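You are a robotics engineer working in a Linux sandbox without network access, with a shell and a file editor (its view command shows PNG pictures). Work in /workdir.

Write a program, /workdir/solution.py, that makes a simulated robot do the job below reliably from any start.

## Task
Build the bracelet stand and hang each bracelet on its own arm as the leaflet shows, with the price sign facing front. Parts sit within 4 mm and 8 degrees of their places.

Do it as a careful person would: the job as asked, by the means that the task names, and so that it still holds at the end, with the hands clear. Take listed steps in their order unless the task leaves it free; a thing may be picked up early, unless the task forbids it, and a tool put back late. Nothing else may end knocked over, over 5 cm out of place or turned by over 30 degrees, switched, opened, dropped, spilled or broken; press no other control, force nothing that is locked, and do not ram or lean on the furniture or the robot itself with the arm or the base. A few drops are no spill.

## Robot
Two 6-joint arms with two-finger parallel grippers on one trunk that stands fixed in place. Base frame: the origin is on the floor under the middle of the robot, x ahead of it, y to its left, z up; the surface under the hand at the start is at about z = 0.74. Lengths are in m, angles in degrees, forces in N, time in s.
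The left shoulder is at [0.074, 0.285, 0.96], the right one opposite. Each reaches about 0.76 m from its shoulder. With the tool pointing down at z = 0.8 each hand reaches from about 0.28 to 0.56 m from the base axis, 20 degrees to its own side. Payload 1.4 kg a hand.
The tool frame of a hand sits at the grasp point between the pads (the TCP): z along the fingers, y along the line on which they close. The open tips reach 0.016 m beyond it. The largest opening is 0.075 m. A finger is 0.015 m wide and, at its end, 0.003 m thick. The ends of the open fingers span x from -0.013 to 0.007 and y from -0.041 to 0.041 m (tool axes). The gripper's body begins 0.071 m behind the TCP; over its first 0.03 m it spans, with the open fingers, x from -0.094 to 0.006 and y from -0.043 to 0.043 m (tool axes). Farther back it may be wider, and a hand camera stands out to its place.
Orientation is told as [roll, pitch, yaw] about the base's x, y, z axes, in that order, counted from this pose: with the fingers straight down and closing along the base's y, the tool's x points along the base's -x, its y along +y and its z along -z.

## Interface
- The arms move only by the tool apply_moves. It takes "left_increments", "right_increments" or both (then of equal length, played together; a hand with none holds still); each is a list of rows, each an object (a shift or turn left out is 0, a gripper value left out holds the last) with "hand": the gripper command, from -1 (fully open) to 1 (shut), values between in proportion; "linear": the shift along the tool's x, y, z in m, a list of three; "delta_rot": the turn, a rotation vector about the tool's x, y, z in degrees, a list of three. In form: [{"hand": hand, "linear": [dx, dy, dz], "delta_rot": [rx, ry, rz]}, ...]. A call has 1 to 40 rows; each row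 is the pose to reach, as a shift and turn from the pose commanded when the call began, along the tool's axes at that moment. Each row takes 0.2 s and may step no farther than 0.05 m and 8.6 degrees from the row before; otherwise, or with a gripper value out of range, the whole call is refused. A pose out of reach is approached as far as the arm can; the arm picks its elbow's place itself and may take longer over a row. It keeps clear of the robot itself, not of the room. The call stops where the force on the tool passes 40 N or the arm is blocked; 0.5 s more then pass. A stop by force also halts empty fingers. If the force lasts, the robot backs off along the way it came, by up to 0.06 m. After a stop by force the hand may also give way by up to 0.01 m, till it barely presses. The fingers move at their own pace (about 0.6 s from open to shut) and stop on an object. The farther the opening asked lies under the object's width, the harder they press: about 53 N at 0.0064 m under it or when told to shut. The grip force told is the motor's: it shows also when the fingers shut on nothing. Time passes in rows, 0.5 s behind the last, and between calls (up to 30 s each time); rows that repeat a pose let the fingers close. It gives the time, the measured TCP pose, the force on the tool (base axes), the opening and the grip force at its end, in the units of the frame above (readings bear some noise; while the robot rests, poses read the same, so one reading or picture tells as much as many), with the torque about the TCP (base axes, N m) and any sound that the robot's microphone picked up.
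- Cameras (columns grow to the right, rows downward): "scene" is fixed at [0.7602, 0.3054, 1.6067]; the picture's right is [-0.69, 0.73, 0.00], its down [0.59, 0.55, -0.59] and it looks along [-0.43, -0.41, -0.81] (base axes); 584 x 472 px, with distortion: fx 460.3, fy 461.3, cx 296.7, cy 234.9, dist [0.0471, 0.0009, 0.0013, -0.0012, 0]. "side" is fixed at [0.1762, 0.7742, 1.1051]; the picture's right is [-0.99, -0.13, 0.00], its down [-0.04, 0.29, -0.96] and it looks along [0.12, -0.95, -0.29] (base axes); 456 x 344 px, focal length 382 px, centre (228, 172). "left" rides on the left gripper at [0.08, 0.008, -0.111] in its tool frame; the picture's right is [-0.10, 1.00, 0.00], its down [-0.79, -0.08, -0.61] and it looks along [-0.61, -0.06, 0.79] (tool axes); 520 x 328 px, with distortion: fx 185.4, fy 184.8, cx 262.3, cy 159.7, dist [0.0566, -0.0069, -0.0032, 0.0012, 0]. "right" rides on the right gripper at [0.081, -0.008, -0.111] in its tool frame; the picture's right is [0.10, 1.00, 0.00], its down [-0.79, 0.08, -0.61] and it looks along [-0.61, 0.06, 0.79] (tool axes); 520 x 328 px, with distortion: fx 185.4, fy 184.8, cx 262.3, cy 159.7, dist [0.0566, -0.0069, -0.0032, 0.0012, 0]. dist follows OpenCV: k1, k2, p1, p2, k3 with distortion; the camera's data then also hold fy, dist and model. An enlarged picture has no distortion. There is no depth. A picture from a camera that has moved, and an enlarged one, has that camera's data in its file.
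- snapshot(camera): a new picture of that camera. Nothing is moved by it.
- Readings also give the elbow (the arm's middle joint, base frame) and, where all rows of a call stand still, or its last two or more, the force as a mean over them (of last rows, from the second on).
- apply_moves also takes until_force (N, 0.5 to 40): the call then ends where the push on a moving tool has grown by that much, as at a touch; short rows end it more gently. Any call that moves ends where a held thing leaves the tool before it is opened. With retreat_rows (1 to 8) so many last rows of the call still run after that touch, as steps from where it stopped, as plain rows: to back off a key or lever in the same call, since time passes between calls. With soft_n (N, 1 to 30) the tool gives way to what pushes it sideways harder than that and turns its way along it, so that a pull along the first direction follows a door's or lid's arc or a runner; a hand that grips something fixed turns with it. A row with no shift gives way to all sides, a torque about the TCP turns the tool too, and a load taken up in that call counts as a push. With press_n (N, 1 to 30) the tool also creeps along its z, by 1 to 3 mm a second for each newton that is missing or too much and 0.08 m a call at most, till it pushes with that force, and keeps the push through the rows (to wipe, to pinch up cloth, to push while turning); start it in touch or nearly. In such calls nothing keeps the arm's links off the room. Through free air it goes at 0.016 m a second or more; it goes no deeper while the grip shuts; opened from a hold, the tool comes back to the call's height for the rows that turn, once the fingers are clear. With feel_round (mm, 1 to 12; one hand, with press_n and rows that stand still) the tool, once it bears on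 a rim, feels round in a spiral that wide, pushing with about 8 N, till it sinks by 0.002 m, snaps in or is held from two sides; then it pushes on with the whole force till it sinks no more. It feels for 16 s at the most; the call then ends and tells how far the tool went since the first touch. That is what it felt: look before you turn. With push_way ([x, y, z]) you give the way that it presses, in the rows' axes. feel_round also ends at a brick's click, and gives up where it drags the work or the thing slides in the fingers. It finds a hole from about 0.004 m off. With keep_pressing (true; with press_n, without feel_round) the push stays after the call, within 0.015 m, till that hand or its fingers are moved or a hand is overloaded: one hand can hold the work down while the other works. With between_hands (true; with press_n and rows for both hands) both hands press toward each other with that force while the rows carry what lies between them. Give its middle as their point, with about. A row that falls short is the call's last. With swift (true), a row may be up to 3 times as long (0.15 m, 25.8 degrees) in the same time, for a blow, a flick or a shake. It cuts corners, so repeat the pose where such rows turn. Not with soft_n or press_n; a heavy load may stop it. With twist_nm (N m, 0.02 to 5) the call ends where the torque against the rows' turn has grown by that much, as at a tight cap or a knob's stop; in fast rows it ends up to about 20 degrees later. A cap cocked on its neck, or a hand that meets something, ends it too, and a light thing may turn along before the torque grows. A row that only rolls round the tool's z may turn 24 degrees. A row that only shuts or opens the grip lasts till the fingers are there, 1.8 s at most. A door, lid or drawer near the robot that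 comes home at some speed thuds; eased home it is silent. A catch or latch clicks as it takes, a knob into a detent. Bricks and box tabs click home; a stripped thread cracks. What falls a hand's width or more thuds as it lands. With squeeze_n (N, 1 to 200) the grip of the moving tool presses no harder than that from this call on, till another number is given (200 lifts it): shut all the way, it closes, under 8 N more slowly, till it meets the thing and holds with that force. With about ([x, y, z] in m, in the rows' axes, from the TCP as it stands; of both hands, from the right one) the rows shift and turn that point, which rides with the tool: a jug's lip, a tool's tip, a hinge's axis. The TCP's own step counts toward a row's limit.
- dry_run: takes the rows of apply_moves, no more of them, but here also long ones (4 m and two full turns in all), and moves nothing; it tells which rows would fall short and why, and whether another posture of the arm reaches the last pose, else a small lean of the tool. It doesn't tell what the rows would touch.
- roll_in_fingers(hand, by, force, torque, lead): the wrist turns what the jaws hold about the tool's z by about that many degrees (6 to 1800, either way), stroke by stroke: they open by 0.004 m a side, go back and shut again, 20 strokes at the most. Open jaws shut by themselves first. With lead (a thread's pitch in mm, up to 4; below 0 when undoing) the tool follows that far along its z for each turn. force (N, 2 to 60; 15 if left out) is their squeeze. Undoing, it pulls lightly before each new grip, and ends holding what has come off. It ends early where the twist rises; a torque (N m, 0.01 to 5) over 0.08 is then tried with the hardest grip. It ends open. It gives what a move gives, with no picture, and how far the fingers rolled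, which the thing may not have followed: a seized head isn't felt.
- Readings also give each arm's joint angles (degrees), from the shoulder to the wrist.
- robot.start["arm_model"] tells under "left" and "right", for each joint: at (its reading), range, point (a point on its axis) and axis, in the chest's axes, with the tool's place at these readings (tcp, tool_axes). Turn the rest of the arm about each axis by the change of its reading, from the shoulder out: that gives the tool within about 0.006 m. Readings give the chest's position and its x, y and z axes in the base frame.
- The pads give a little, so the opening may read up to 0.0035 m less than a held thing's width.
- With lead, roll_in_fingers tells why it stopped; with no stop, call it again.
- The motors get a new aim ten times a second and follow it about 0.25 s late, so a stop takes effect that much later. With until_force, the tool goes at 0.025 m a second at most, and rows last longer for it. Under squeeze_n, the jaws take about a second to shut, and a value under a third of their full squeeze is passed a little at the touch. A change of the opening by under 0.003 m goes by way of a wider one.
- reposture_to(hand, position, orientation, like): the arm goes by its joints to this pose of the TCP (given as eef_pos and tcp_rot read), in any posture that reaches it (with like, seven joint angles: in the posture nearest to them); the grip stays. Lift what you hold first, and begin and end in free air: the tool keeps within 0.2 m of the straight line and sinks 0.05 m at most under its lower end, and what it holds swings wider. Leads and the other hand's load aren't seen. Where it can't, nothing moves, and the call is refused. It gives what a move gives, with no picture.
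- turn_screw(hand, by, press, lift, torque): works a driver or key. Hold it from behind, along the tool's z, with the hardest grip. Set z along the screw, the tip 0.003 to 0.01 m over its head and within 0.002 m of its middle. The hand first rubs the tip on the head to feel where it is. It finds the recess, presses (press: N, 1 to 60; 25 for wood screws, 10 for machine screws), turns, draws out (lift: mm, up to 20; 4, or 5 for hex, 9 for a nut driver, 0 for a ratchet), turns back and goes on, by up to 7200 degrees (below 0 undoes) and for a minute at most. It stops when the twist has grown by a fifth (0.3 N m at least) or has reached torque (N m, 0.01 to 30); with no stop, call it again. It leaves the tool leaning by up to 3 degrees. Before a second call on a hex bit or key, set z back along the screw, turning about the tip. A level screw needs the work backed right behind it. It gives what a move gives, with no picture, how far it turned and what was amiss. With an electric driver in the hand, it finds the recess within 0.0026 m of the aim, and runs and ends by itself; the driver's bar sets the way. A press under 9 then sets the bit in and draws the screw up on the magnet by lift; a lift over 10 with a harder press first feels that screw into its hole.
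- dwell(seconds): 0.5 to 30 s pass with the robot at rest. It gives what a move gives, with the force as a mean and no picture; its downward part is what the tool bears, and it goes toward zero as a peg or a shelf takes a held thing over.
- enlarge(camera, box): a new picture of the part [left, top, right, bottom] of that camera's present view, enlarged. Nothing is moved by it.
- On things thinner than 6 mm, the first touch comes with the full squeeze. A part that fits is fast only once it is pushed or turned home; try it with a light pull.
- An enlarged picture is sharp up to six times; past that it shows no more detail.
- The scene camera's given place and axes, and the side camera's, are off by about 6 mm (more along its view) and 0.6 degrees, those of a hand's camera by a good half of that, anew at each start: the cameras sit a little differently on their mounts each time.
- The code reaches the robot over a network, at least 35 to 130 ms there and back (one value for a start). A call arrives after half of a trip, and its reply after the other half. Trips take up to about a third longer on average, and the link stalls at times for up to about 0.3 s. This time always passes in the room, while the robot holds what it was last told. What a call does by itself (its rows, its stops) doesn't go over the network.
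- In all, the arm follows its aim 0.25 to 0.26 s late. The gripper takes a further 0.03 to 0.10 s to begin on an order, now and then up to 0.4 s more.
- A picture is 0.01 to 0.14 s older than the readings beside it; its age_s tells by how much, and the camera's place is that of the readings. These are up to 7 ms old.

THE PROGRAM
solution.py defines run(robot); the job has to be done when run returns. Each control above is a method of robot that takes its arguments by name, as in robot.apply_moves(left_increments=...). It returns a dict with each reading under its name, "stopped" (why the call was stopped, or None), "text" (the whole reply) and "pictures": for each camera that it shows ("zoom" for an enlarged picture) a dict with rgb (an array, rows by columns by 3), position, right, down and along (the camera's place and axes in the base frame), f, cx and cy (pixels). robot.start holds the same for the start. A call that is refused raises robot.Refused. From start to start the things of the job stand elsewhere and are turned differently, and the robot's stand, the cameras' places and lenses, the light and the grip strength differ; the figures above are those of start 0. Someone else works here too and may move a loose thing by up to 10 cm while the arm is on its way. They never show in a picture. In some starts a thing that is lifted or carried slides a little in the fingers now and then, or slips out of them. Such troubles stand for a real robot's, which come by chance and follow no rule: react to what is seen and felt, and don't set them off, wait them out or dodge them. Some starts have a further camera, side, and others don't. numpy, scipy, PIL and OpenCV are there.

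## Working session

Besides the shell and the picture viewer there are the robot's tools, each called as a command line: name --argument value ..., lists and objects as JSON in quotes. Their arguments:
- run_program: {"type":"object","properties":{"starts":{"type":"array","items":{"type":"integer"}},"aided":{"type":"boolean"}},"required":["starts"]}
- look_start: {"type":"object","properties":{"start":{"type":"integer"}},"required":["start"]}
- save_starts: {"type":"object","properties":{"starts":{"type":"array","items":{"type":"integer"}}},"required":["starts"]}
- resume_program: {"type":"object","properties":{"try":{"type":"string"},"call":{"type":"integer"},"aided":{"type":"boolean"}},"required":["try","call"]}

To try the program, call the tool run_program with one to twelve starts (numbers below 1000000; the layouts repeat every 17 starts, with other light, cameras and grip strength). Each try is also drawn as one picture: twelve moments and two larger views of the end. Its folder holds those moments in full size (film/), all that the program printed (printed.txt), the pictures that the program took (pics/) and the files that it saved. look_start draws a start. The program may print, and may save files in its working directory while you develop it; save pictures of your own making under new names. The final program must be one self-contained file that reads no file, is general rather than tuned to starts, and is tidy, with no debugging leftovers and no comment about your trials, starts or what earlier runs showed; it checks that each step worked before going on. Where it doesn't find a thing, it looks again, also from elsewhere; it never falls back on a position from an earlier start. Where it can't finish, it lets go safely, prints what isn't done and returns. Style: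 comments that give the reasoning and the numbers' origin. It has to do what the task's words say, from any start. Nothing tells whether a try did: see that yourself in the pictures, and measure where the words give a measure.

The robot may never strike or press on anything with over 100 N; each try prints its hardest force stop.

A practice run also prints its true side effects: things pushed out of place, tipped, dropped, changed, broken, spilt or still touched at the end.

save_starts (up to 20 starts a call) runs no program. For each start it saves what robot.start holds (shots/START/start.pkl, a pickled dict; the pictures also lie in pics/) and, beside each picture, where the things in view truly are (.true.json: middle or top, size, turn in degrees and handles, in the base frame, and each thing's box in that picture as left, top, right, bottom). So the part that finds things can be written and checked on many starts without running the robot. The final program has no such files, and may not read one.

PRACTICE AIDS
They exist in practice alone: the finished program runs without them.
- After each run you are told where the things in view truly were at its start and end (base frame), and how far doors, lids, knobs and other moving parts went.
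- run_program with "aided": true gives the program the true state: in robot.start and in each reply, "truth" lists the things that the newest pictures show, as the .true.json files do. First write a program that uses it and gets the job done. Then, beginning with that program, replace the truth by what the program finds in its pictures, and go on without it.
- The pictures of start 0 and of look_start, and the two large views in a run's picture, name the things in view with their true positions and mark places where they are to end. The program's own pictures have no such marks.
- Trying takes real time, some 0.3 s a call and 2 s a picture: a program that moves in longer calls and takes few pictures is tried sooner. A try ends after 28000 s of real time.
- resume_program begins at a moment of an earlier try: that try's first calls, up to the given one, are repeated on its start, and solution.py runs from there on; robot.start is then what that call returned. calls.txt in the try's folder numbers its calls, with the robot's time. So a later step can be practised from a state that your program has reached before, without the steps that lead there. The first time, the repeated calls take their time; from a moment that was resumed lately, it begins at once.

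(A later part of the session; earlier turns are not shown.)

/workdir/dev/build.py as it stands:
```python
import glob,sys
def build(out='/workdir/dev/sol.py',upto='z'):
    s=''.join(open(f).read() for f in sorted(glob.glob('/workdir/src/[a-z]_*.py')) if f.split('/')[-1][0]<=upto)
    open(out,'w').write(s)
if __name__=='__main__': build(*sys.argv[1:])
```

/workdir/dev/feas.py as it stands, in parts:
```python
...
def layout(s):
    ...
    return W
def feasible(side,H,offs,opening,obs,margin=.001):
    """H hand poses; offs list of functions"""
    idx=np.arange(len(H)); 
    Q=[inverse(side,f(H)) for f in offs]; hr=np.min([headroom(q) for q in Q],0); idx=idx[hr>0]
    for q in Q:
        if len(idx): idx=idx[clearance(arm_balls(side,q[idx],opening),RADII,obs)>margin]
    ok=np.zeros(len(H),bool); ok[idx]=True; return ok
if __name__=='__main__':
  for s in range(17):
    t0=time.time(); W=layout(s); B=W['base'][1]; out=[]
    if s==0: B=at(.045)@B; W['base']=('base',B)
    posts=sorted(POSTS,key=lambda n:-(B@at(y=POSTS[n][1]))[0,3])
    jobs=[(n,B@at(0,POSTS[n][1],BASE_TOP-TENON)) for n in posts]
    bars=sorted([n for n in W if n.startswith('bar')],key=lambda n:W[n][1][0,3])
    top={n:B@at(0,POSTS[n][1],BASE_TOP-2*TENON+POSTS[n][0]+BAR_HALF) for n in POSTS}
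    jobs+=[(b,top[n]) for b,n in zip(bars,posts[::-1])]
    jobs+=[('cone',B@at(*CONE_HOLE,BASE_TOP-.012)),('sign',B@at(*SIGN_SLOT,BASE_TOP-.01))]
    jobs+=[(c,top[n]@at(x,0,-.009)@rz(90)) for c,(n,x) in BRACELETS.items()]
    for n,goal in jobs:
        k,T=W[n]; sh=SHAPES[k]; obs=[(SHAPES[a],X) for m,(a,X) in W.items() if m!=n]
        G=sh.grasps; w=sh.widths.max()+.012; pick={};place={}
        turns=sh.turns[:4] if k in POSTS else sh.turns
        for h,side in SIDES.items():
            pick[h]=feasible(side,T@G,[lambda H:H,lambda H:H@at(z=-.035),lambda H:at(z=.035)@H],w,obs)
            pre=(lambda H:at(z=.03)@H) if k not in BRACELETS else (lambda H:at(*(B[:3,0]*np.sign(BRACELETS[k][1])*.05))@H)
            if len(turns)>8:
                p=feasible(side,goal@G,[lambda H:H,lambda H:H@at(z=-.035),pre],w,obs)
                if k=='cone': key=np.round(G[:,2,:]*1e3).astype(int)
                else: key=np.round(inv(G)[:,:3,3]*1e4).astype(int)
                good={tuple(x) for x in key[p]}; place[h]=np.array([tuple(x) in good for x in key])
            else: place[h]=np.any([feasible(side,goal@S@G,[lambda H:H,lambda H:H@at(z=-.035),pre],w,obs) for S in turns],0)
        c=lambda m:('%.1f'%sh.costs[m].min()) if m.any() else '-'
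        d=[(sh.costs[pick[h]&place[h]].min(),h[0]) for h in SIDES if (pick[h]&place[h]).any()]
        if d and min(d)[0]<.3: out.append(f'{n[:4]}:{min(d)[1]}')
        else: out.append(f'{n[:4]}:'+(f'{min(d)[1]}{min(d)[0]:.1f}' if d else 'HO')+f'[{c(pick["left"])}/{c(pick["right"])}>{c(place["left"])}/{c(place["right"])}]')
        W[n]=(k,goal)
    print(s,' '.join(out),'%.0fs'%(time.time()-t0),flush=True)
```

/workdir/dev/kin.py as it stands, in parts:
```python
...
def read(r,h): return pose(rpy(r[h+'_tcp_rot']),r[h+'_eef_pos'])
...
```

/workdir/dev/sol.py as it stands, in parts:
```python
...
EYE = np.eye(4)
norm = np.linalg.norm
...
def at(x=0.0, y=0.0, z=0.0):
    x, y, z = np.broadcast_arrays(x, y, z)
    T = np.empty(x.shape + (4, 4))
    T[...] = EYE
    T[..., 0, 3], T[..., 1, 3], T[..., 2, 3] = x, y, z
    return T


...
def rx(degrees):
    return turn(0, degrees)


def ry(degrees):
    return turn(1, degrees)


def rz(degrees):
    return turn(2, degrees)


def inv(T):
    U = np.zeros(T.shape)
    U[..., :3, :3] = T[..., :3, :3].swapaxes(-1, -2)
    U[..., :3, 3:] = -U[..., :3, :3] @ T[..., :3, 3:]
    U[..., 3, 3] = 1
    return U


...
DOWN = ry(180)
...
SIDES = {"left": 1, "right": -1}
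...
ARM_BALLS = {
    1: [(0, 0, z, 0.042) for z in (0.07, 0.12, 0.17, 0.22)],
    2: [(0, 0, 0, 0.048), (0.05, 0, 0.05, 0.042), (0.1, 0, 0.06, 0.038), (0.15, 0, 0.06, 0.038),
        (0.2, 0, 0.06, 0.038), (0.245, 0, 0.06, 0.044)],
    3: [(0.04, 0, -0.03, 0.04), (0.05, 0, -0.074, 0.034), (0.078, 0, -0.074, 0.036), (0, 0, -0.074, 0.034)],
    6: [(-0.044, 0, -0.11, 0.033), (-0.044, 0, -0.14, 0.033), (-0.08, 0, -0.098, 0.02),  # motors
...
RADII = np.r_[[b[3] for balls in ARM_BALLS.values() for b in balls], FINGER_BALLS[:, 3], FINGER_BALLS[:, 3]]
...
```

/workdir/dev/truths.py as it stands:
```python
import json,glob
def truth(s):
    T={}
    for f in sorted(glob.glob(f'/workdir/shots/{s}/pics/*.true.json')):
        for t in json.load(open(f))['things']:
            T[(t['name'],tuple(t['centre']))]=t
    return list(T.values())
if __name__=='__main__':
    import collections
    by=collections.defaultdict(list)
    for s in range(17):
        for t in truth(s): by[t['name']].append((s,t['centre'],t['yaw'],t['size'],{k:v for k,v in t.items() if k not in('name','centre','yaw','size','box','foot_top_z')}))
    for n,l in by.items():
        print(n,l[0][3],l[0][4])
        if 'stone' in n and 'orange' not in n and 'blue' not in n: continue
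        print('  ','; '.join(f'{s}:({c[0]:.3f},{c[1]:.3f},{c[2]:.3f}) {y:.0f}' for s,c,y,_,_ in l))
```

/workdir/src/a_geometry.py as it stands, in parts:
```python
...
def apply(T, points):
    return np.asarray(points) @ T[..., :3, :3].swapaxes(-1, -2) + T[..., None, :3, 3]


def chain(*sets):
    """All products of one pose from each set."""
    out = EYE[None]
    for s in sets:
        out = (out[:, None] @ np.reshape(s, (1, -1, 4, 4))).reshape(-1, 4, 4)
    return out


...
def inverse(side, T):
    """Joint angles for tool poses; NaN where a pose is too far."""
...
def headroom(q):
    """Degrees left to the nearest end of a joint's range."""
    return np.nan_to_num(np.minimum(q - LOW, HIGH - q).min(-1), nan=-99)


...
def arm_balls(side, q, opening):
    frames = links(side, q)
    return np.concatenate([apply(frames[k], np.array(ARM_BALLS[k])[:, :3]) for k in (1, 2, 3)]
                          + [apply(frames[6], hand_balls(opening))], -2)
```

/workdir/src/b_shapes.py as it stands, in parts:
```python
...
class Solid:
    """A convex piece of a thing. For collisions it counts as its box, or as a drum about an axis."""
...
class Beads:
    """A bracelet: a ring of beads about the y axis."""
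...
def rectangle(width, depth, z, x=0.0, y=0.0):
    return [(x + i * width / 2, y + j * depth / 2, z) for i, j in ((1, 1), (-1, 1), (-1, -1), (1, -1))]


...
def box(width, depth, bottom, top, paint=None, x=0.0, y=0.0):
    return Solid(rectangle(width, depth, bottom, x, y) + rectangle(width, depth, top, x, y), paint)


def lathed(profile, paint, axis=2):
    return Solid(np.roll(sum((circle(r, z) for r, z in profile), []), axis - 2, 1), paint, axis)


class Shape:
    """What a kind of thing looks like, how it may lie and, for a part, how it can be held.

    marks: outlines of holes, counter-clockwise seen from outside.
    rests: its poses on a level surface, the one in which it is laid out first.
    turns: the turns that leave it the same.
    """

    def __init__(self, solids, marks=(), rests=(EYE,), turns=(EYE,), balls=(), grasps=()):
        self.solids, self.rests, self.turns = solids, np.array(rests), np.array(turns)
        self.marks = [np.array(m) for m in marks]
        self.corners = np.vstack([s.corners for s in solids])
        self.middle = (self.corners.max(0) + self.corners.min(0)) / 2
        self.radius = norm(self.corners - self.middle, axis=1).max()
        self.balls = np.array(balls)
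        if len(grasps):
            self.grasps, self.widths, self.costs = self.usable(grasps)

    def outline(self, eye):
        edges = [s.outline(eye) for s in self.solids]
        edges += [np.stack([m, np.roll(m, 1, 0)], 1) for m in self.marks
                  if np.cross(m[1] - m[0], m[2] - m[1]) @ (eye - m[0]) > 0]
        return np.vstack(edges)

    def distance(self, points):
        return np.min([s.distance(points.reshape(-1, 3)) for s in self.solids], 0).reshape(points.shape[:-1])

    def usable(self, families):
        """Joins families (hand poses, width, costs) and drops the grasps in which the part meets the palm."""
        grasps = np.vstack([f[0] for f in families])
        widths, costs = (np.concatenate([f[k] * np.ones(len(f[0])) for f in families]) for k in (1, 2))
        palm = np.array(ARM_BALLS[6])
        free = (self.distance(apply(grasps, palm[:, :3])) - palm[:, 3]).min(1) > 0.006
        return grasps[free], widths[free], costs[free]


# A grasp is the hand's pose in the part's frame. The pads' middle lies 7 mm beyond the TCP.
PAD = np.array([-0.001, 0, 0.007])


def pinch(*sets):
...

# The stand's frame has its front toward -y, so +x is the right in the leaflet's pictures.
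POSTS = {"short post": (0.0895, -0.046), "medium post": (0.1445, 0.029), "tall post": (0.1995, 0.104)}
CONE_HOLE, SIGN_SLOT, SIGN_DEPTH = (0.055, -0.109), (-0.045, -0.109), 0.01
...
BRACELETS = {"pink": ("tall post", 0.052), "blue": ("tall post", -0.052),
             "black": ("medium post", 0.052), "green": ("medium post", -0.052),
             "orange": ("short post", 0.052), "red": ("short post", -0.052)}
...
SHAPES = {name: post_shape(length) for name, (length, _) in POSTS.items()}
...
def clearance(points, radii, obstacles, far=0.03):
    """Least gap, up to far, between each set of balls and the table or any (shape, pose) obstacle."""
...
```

```bash
cd /workdir/src; python - <<'E'
s=open('b_shapes.py').read()
a=s.index('class Shape:'); b=s.index("# The stand's frame has its front")
new='''class Shape:
    """What a kind of thing looks like, how it may lie and, for a part, how it can be held.

    marks: outlines of holes, counter-clockwise seen from outside.
    rests: its poses on a level surface, the one in which it is laid out first.
    turns: the turns that leave it the same.
    balls: (x, y, z, radius) that fill it, to keep it clear of things while it is carried.
    draw: a function that draws random grasps as families of (hand poses, width, costs).
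    """

    def __init__(self, solids, marks=(), rests=(EYE,), turns=(EYE,), balls=(), draw=None):
        self.solids, self.rests, self.turns = solids, np.array(rests), np.array(turns)
        self.marks, self.balls, self.draw = [np.array(m) for m in marks], np.array(balls), draw
        self.corners = np.vstack([s.corners for s in solids])
        self.middle = (self.corners.max(0) + self.corners.min(0)) / 2
        self.radius = norm(self.corners - self.middle, axis=1).max()

    def outline(self, eye):
        edges = [s.outline(eye) for s in self.solids]
        edges += [np.stack([m, np.roll(m, 1, 0)], 1) for m in self.marks
                  if np.cross(m[1] - m[0], m[2] - m[1]) @ (eye - m[0]) > 0]
        return np.vstack(edges)

    def distance(self, points):
        return np.min([s.distance(points.reshape(-1, 3)) for s in self.solids], 0).reshape(points.shape[:-1])

    def grasps(self, count):
        """Random grasps (hand poses in the part's frame, widths, costs) that keep the part off the palm."""
        families = self.draw(count)
        poses = np.vstack([f[0] for f in families])
        widths, costs = (np.concatenate([f[k] * np.ones(len(f[0])) for f in families]) for k in (1, 2))
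        palm = np.array(ARM_BALLS[6])
        free = (self.distance(apply(poses, palm[:, :3])) - palm[:, 3]).min(1) > 0.005
        return poses[free], widths[free], costs[free]


RANDOM = np.random.default_rng(0)
uniform, choice = RANDOM.uniform, RANDOM.choice
TIP = 0.016


def pinch(T, depth=0.009):
    """Grasps that close along the y of T on its origin, the tips reaching depth past it along -z."""
    return T @ DOWN @ at(0.001, 0, depth - TIP)


def around(step):
    return np.arange(-180.0, 180, step)


# All sizes below were measured by fitting the shapes to enlarged pictures.
TENON, BASE_TOP, BAR_HALF = 0.018, 0.026, 0.0165


def post_shape(length):
    def tenon(end, inward):
        return Solid(rectangle(0.011, 0.011, end) + rectangle(0.014, 0.014, end + inward * 0.0015)
                     + rectangle(0.014, 0.014, end + inward * TENON), "wood")

    def draw(n):
        spot = at(z=uniform(0.029, length - 0.029, n))
        return [(pinch(spot @ rz(choice(around(90), n)) @ ry(uniform(-180, 180, n)), 0.011), 0.024, 0.0)]

    return Shape([box(0.0236, 0.0236, TENON, length - TENON, "wood"), tenon(0, 1), tenon(length, -1)],
                 rests=[EYE, at(-length / 2, 0, 0.012) @ ry(90)],
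                 turns=chain([EYE, at(z=length) @ rx(180)], rz(around(90))), draw=draw,
                 balls=[(0, 0, z, 0.015) for z in np.linspace(0.012, length - 0.012, int(length / 0.015))])


def bar_shape():
    def draw(n):
        # The block's flat sides set the bar straight in the hand and take a push best; the farther out on
        # an arm, the more easily the bar pivots between the pads.
        m = n // 4
        on_block = pinch(at(z=0.002) @ rz(choice([0, 180], m)) @ ry(uniform(-50, 50, m) + choice([0, 0, 180], m)))
        x, depth = uniform(0.026, 0.075, n) * choice([-1, 1], n), uniform(0.003, 0.01, n)
        on_arm = pinch(at(x) @ rx(uniform(-1, 1, n) * choice([60, 180], n)) @ rz(choice([0, 180], n))
                       @ ry(uniform(-70, 70, n)), depth)
        # The finger's plate must not reach over the block, which stands out from the linen.
        corners = apply(inv(on_arm) @ at(np.sign(x) * 0.014), [(0, y, z) for y in (-0.0165, 0.0165)
                                                                 for z in (-0.0165, 0.0165)])
        ok = ~((corners[..., 0] < 0.009) & (corners[..., 2] < 0.018)
               & (corners[..., 0] > corners[..., 2] - 0.023)).any(1)
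        return [(on_block, 0.033, 0.0), (on_arm[ok], 0.031, (0.4 + 15 * abs(x) + 0.003 / depth)[ok])]

    arms = [lathed([(0.0155, s * 0.014), (0.0155, s * 0.083), (0.0146, s * 0.0851), (0.0125, s * 0.086)], "linen", 0)
            for s in (-1, 1)]
    return Shape([box(0.028, 0.033, -BAR_HALF, BAR_HALF, "wood")] + arms,
                 rests=[at(z=BAR_HALF)], turns=rz([0, 180]), draw=draw,
                 balls=[(x, 0, 0, 0.018) for x in np.linspace(-0.074, 0.074, 11)] + [(0, 0, 0, 0.023)])


def cone_shape():
    def draw(n):
        # The collar gives the pads a line to bear on, the taper hardly more than a point.
        def at_height(z):
            return pinch(at(z=z) @ rz(uniform(-180, 180, n // 2)) @ ry(uniform(-140, 140, n // 2)))
        z = uniform(0.038, 0.06, n // 2)
        return [(at_height(0.0245), 0.028, 0.0), (at_height(z), 0.035 - 0.33 * z, 30 * z)]

    return Shape([lathed([(0.014, 0.012), (0.014, 0.024)], "wood"),
                  lathed([(0.0125, 0.024), (0.0047, 0.0705), (0.0035, 0.0717)], "linen"),
                  lathed([(0.004, 0), (0.005, 0.001), (0.005, 0.012)], "wood")],
                 rests=[EYE, at(-0.03, 0, 0.0185) @ ry(101)], turns=rz(around(12)), draw=draw,
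                 balls=[(0, 0, z, r) for z, r in ((0.005, 0.006), (0.019, 0.015), (0.036, 0.012), (0.05, 0.009),
                                                   (0.064, 0.008))])


def sign_shape():
    def draw(n):
        # Held by its faces only, since a card buckles when squeezed edge to edge. Its play in the rack
        # and the soft wrist let it be taken somewhat askew, which gains reach.
        x, askew = uniform(-0.027, 0.027, n), uniform(-12, 12, n) * choice([0, 0, 1], n)
        spot = at(x, 0, uniform(0.025, 0.041, n)) @ rx(askew)
        return [(pinch(spot @ rz(choice([0, 180], n)) @ ry(uniform(-180, 180, n))), 0.003,
                 25 * abs(x) + abs(askew) / 3)]

    return Shape([box(0.07, 0.003, 0, 0.05, "card")], draw=draw,
                 rests=[EYE, at(0, -0.025, 0.0015) @ rx(-90), at(0, 0.025, 0.0015) @ rx(90)],
                 balls=[(x, 0, z, 0.007) for x in np.linspace(-0.03, 0.03, 6) for z in np.linspace(0.005, 0.045, 4)])


def bracelet_shape(colour):
    beads = Beads(colour)
    steps = around(360 / Beads.COUNT)

    def draw(n):
        # Pinching two neighbouring beads along the ring's axis leaves the hole free for the bar.
        between = ry(choice(steps, n) + 180 / Beads.COUNT) @ at(z=Beads.CIRCLE)
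        lean = uniform(-55, 55, n)
        return [(pinch(between @ rz(choice([0, 180], n)) @ ry(lean), 0.007), 0.011, (lean / 50) ** 2)]

    return Shape([beads], rests=[at(z=0.046), at(z=Beads.BEAD) @ rx(90)], turns=chain(rz([0, 180]), ry(steps)),
                 balls=np.c_[beads.centres, np.full(Beads.COUNT, 0.006)], draw=draw)


'''
open('b_shapes.py','w').write(s[:a]+new+s[b:])
E
cd ../dev; python build.py; python - <<'E'
s=open('feas.py').read()
a=s.index("def feasible")
s=s[:a]+'''
def feasible(side,H,offs,opening,obs,margin=.001):
    idx=np.arange(len(H))
    for f in offs: 
        if len(idx): idx=idx[headroom(inverse(side,f(H[idx])))>0]
    for f in offs:
        if len(idx): idx=idx[clearance(arm_balls(side,inverse(side,f(H[idx])),opening),RADII,obs)>margin]
    ok=np.zeros(len(H),bool); ok[idx]=True; return ok
def study(s,shift=EYE,N=12000,only=None):
    t0=time.time(); W=layout(s); B=W['base'][1]; out=[]
    B=B@shift; W['base']=('base',B)
    posts=sorted(POSTS,key=lambda n:-(B@at(y=POSTS[n][1]))[0,3])
    jobs=[(n,B@at(0,POSTS[n][1],BASE_TOP-TENON)) for n in posts]
    bars=sorted([n for n in W if n.startswith('bar')],key=lambda n:W[n][1][0,3])
    top={n:B@at(0,POSTS[n][1],BASE_TOP-2*TENON+POSTS[n][0]+BAR_HALF) for n in POSTS}
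    jobs+=[(b,top[n]) for b,n in zip(bars,posts)]
    jobs+=[('cone',B@at(*CONE_HOLE,BASE_TOP-.012)),('sign',B@at(*SIGN_SLOT,BASE_TOP-.01))]
    R=[(c,top[n]@at(x,0,-.009)@rz(90)) for c,(n,x) in BRACELETS.items()]
    jobs+=R[:2]+sorted(R[2:],key=lambda j:-j[1][0,3])
    for n,goal in jobs:
        k,T=W[n]; sh=SHAPES[k]; obs=[(SHAPES[a],X) for m,(a,X) in W.items() if m!=n]; W[n]=(k,goal)
        if only and not any(o in n for o in only): continue
        G,wd,costs=sh.grasps(N); w=wd.max()+.007; pick={};place={}
        turns=sh.turns[:4] if k in POSTS else sh.turns
        for h,side in SIDES.items():
            pick[h]=feasible(side,T@G,[lambda H:H,lambda H:H@at(z=-.03),lambda H:at(z=.03)@H],w,obs)
            pre=(lambda H:at(z=.025)@H) if k not in BRACELETS else (lambda H:at(*(B[:3,0]*np.sign(BRACELETS[k][1])*.045))@H)
            place[h]=feasible(side,goal@turns[choice(len(turns),len(G))]@G,[lambda H:H,lambda H:H@at(z=-.02),pre],w,obs)
        for h,side in SIDES.items():
            i=np.flatnonzero(pick[h]); i=i[np.argsort(costs[i]+uniform(0,.5,len(i)))][:4*N//len(turns)//4]
            if len(i): place[h][i]|=feasible(side,chain(goal,turns,G[i]),[lambda H:H,lambda H:H@at(z=-.02),pre],w,obs).reshape(len(turns),-1).any(0)
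        c=lambda m:('%.1f'%costs[m].min()) if m.any() else '-'
        d=[(costs[pick[h]&place[h]].min(),h[0]) for h in SIDES if (pick[h]&place[h]).any()]
        if d and min(d)[0]<.3: pass
        else: out.append(f'{n[:4]}:'+(f'{min(d)[1]}{min(d)[0]:.1f}' if d else 'HO')+f'[{c(pick["left"])}/{c(pick["right"])}>{c(place["left"])}/{c(place["right"])}]')
    print(s,' '.join(out),'%.0fs'%(time.time()-t0),flush=True)
if __name__=='__main__':
    for s in range(17): study(s,at(y=.045) if s==0 else EYE)
    for s in (1,11,13): study(s,at(y=.045))
'''
open('feas.py','w').write(s)
E
python feas.py
```

```text
0 cone:r1.3[-/0.0>1.3/1.3] 45s
1 cone:l1.1[0.0/0.0>0.0/-] oran:HO[0.0/->-/-] red:HO[-/0.0>-/-] 25s
2 cone:r1.2[-/0.0>1.3/1.2] 32s
3  33s
4  42s
5 bar0:r1.5[0.0/0.0>1.1/1.1] bar1:r1.2[0.0/1.2>1.1/0.0] bar2:l1.3[1.2/->0.0/0.0] 17s
6 cone:r1.2[0.0/0.0>1.2/1.2] 17s
7 bar1:r1.3[0.0/0.0>1.1/1.1] bar0:r1.2[0.0/1.2>1.1/0.0] bar2:l2.4[2.3/->0.0/0.0] 12s
8 bar0:r1.5[0.0/0.0>1.1/1.1] bar2:l1.3[1.2/->0.0/0.0] 13s
9 bar2:l1.2[1.1/->0.0/0.0] 16s
10  15s
11 bar2:l1.2[1.2/->0.0/0.0] cone:r1.7[-/0.0>1.8/1.5] oran:HO[0.0/0.0>-/-] gree:HO[0.0/->-/0.0] 11s
12 bar1:l1.3[0.0/->1.1/0.0] bar2:l1.2[1.2/->0.0/0.0] 13s
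13 cone:r1.4[1.6/1.4>0.0/0.0] 15s
14 sign:r3.3[-/3.3>0.0/0.0] 13s
15 bar2:l1.2[0.0/->0.0/0.0] 17s
16 bar0:HO[0.0/1.3>1.1/1.1] bar1:r1.4[0.0/1.4>1.1/0.0] bar2:l1.3[1.2/->0.0/0.0] 12s
1 red:HO[-/0.0>-/-] 13s
11 bar2:l1.2[1.1/1.9>0.0/0.0] oran:HO[0.0/0.0>-/-] gree:HO[0.0/->-/0.0] 13s
13 cone:r1.2[1.7/1.2>0.0/0.0] 16s
```

```bash
cd /workdir/dev; cat > t8.py <<'E'
from feas import *
for s in (1,11,13):
  for shift in (0,.045):
    W=layout(s); B=W['base'][1]@at(y=shift); W['base']=('base',B)
    top={n:B@at(0,POSTS[n][1],BASE_TOP-2*TENON+POSTS[n][0]+BAR_HALF) for n in POSTS}
    for i,n in enumerate(POSTS): W[n]=(n,B@at(0,POSTS[n][1],BASE_TOP-TENON)); W['bar%d'%i]=('bar',top[n])
    W['cone']=('cone',B@at(*CONE_HOLE,BASE_TOP-.012)); W['sign']=('sign',B@at(*SIGN_SLOT,BASE_TOP-.01))
    for c in('pink','blue'): W[c]=(c,top['tall post']@at(BRACELETS[c][1],0,-.0135)@rz(90))
    for c in ('orange','red'):
        obs=[(SHAPES[a],X) for m,(a,X) in W.items() if m!=c]; sh=SHAPES[c]; x=BRACELETS[c][1]
        G,wd,costs=sh.grasps(5000); out=[]
        for lean,yaw in ((0,0),(-10,0),(10,0),(-20,0),(20,0),(-30,0),(30,0),(0,8),(0,-8)):
            goal=top['short post']@at(x,0,.0245)@ry(lean)@rz(yaw)@at(z=-.0345)@rz(90)
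            n=[feasible(side,goal@G,[lambda H:H,lambda H:H@at(z=-.02),lambda H:at(*(B[:3,0]*np.sign(x)*.045))@H],.02,obs).sum() for side in(1,-1)]
            out.append(f'{lean},{yaw}:{n[0]}/{n[1]}')
        print(s,shift,c,' '.join(out))
E
python t8.py
```

```text
1 0 orange 0,0:0/0 -10,0:0/0 10,0:0/0 -20,0:0/0 20,0:10/0 -30,0:0/0 30,0:4/0 0,8:0/0 0,-8:0/0
1 0 red 0,0:0/0 -10,0:0/0 10,0:0/0 -20,0:0/5 20,0:0/0 -30,0:0/3 30,0:0/0 0,8:0/0 0,-8:0/0
1 0.045 orange 0,0:10/0 -10,0:0/0 10,0:27/0 -20,0:0/0 20,0:16/0 -30,0:0/0 30,0:15/0 0,8:20/0 0,-8:15/0
1 0.045 red 0,0:0/0 -10,0:0/16 10,0:0/0 -20,0:0/25 20,0:0/0 -30,0:0/23 30,0:9/0 0,8:0/0 0,-8:0/0
11 0 orange 0,0:0/0 -10,0:0/0 10,0:0/0 -20,0:0/1 20,0:0/0 -30,0:0/7 30,0:0/0 0,8:0/0 0,-8:0/0
11 0 red 0,0:0/15 -10,0:0/24 10,0:0/2 -20,0:0/19 20,0:0/0 -30,0:0/15 30,0:0/0 0,8:0/17 0,-8:0/20
11 0.045 orange 0,0:0/0 -10,0:0/15 10,0:0/0 -20,0:0/12 20,0:0/0 -30,0:0/19 30,0:1/0 0,8:0/0 0,-8:0/0
11 0.045 red 0,0:0/63 -10,0:0/42 10,0:0/20 -20,0:0/29 20,0:0/1 -30,0:0/29 30,0:0/0 0,8:0/66 0,-8:0/75
13 0 orange 0,0:38/69 -10,0:0/64 10,0:55/19 -20,0:0/41 20,0:36/0 -30,0:0/53 30,0:39/0 0,8:55/65 0,-8:46/82
13 0 red 0,0:0/114 -10,0:0/65 10,0:0/39 -20,0:0/58 20,0:0/13 -30,0:0/58 30,0:5/4 0,8:0/100 0,-8:0/122
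13 0.045 orange 0,0:77/125 -10,0:14/64 10,0:51/31 -20,0:0/59 20,0:51/1 -30,0:0/70 30,0:58/0 0,8:96/107 0,-8:69/134
13 0.045 red 0,0:0/196 -10,0:0/90 10,0:0/63 -20,0:0/78 20,0:5/21 -30,0:0/79 30,0:15/8 0,8:0/169 0,-8:0/194
```

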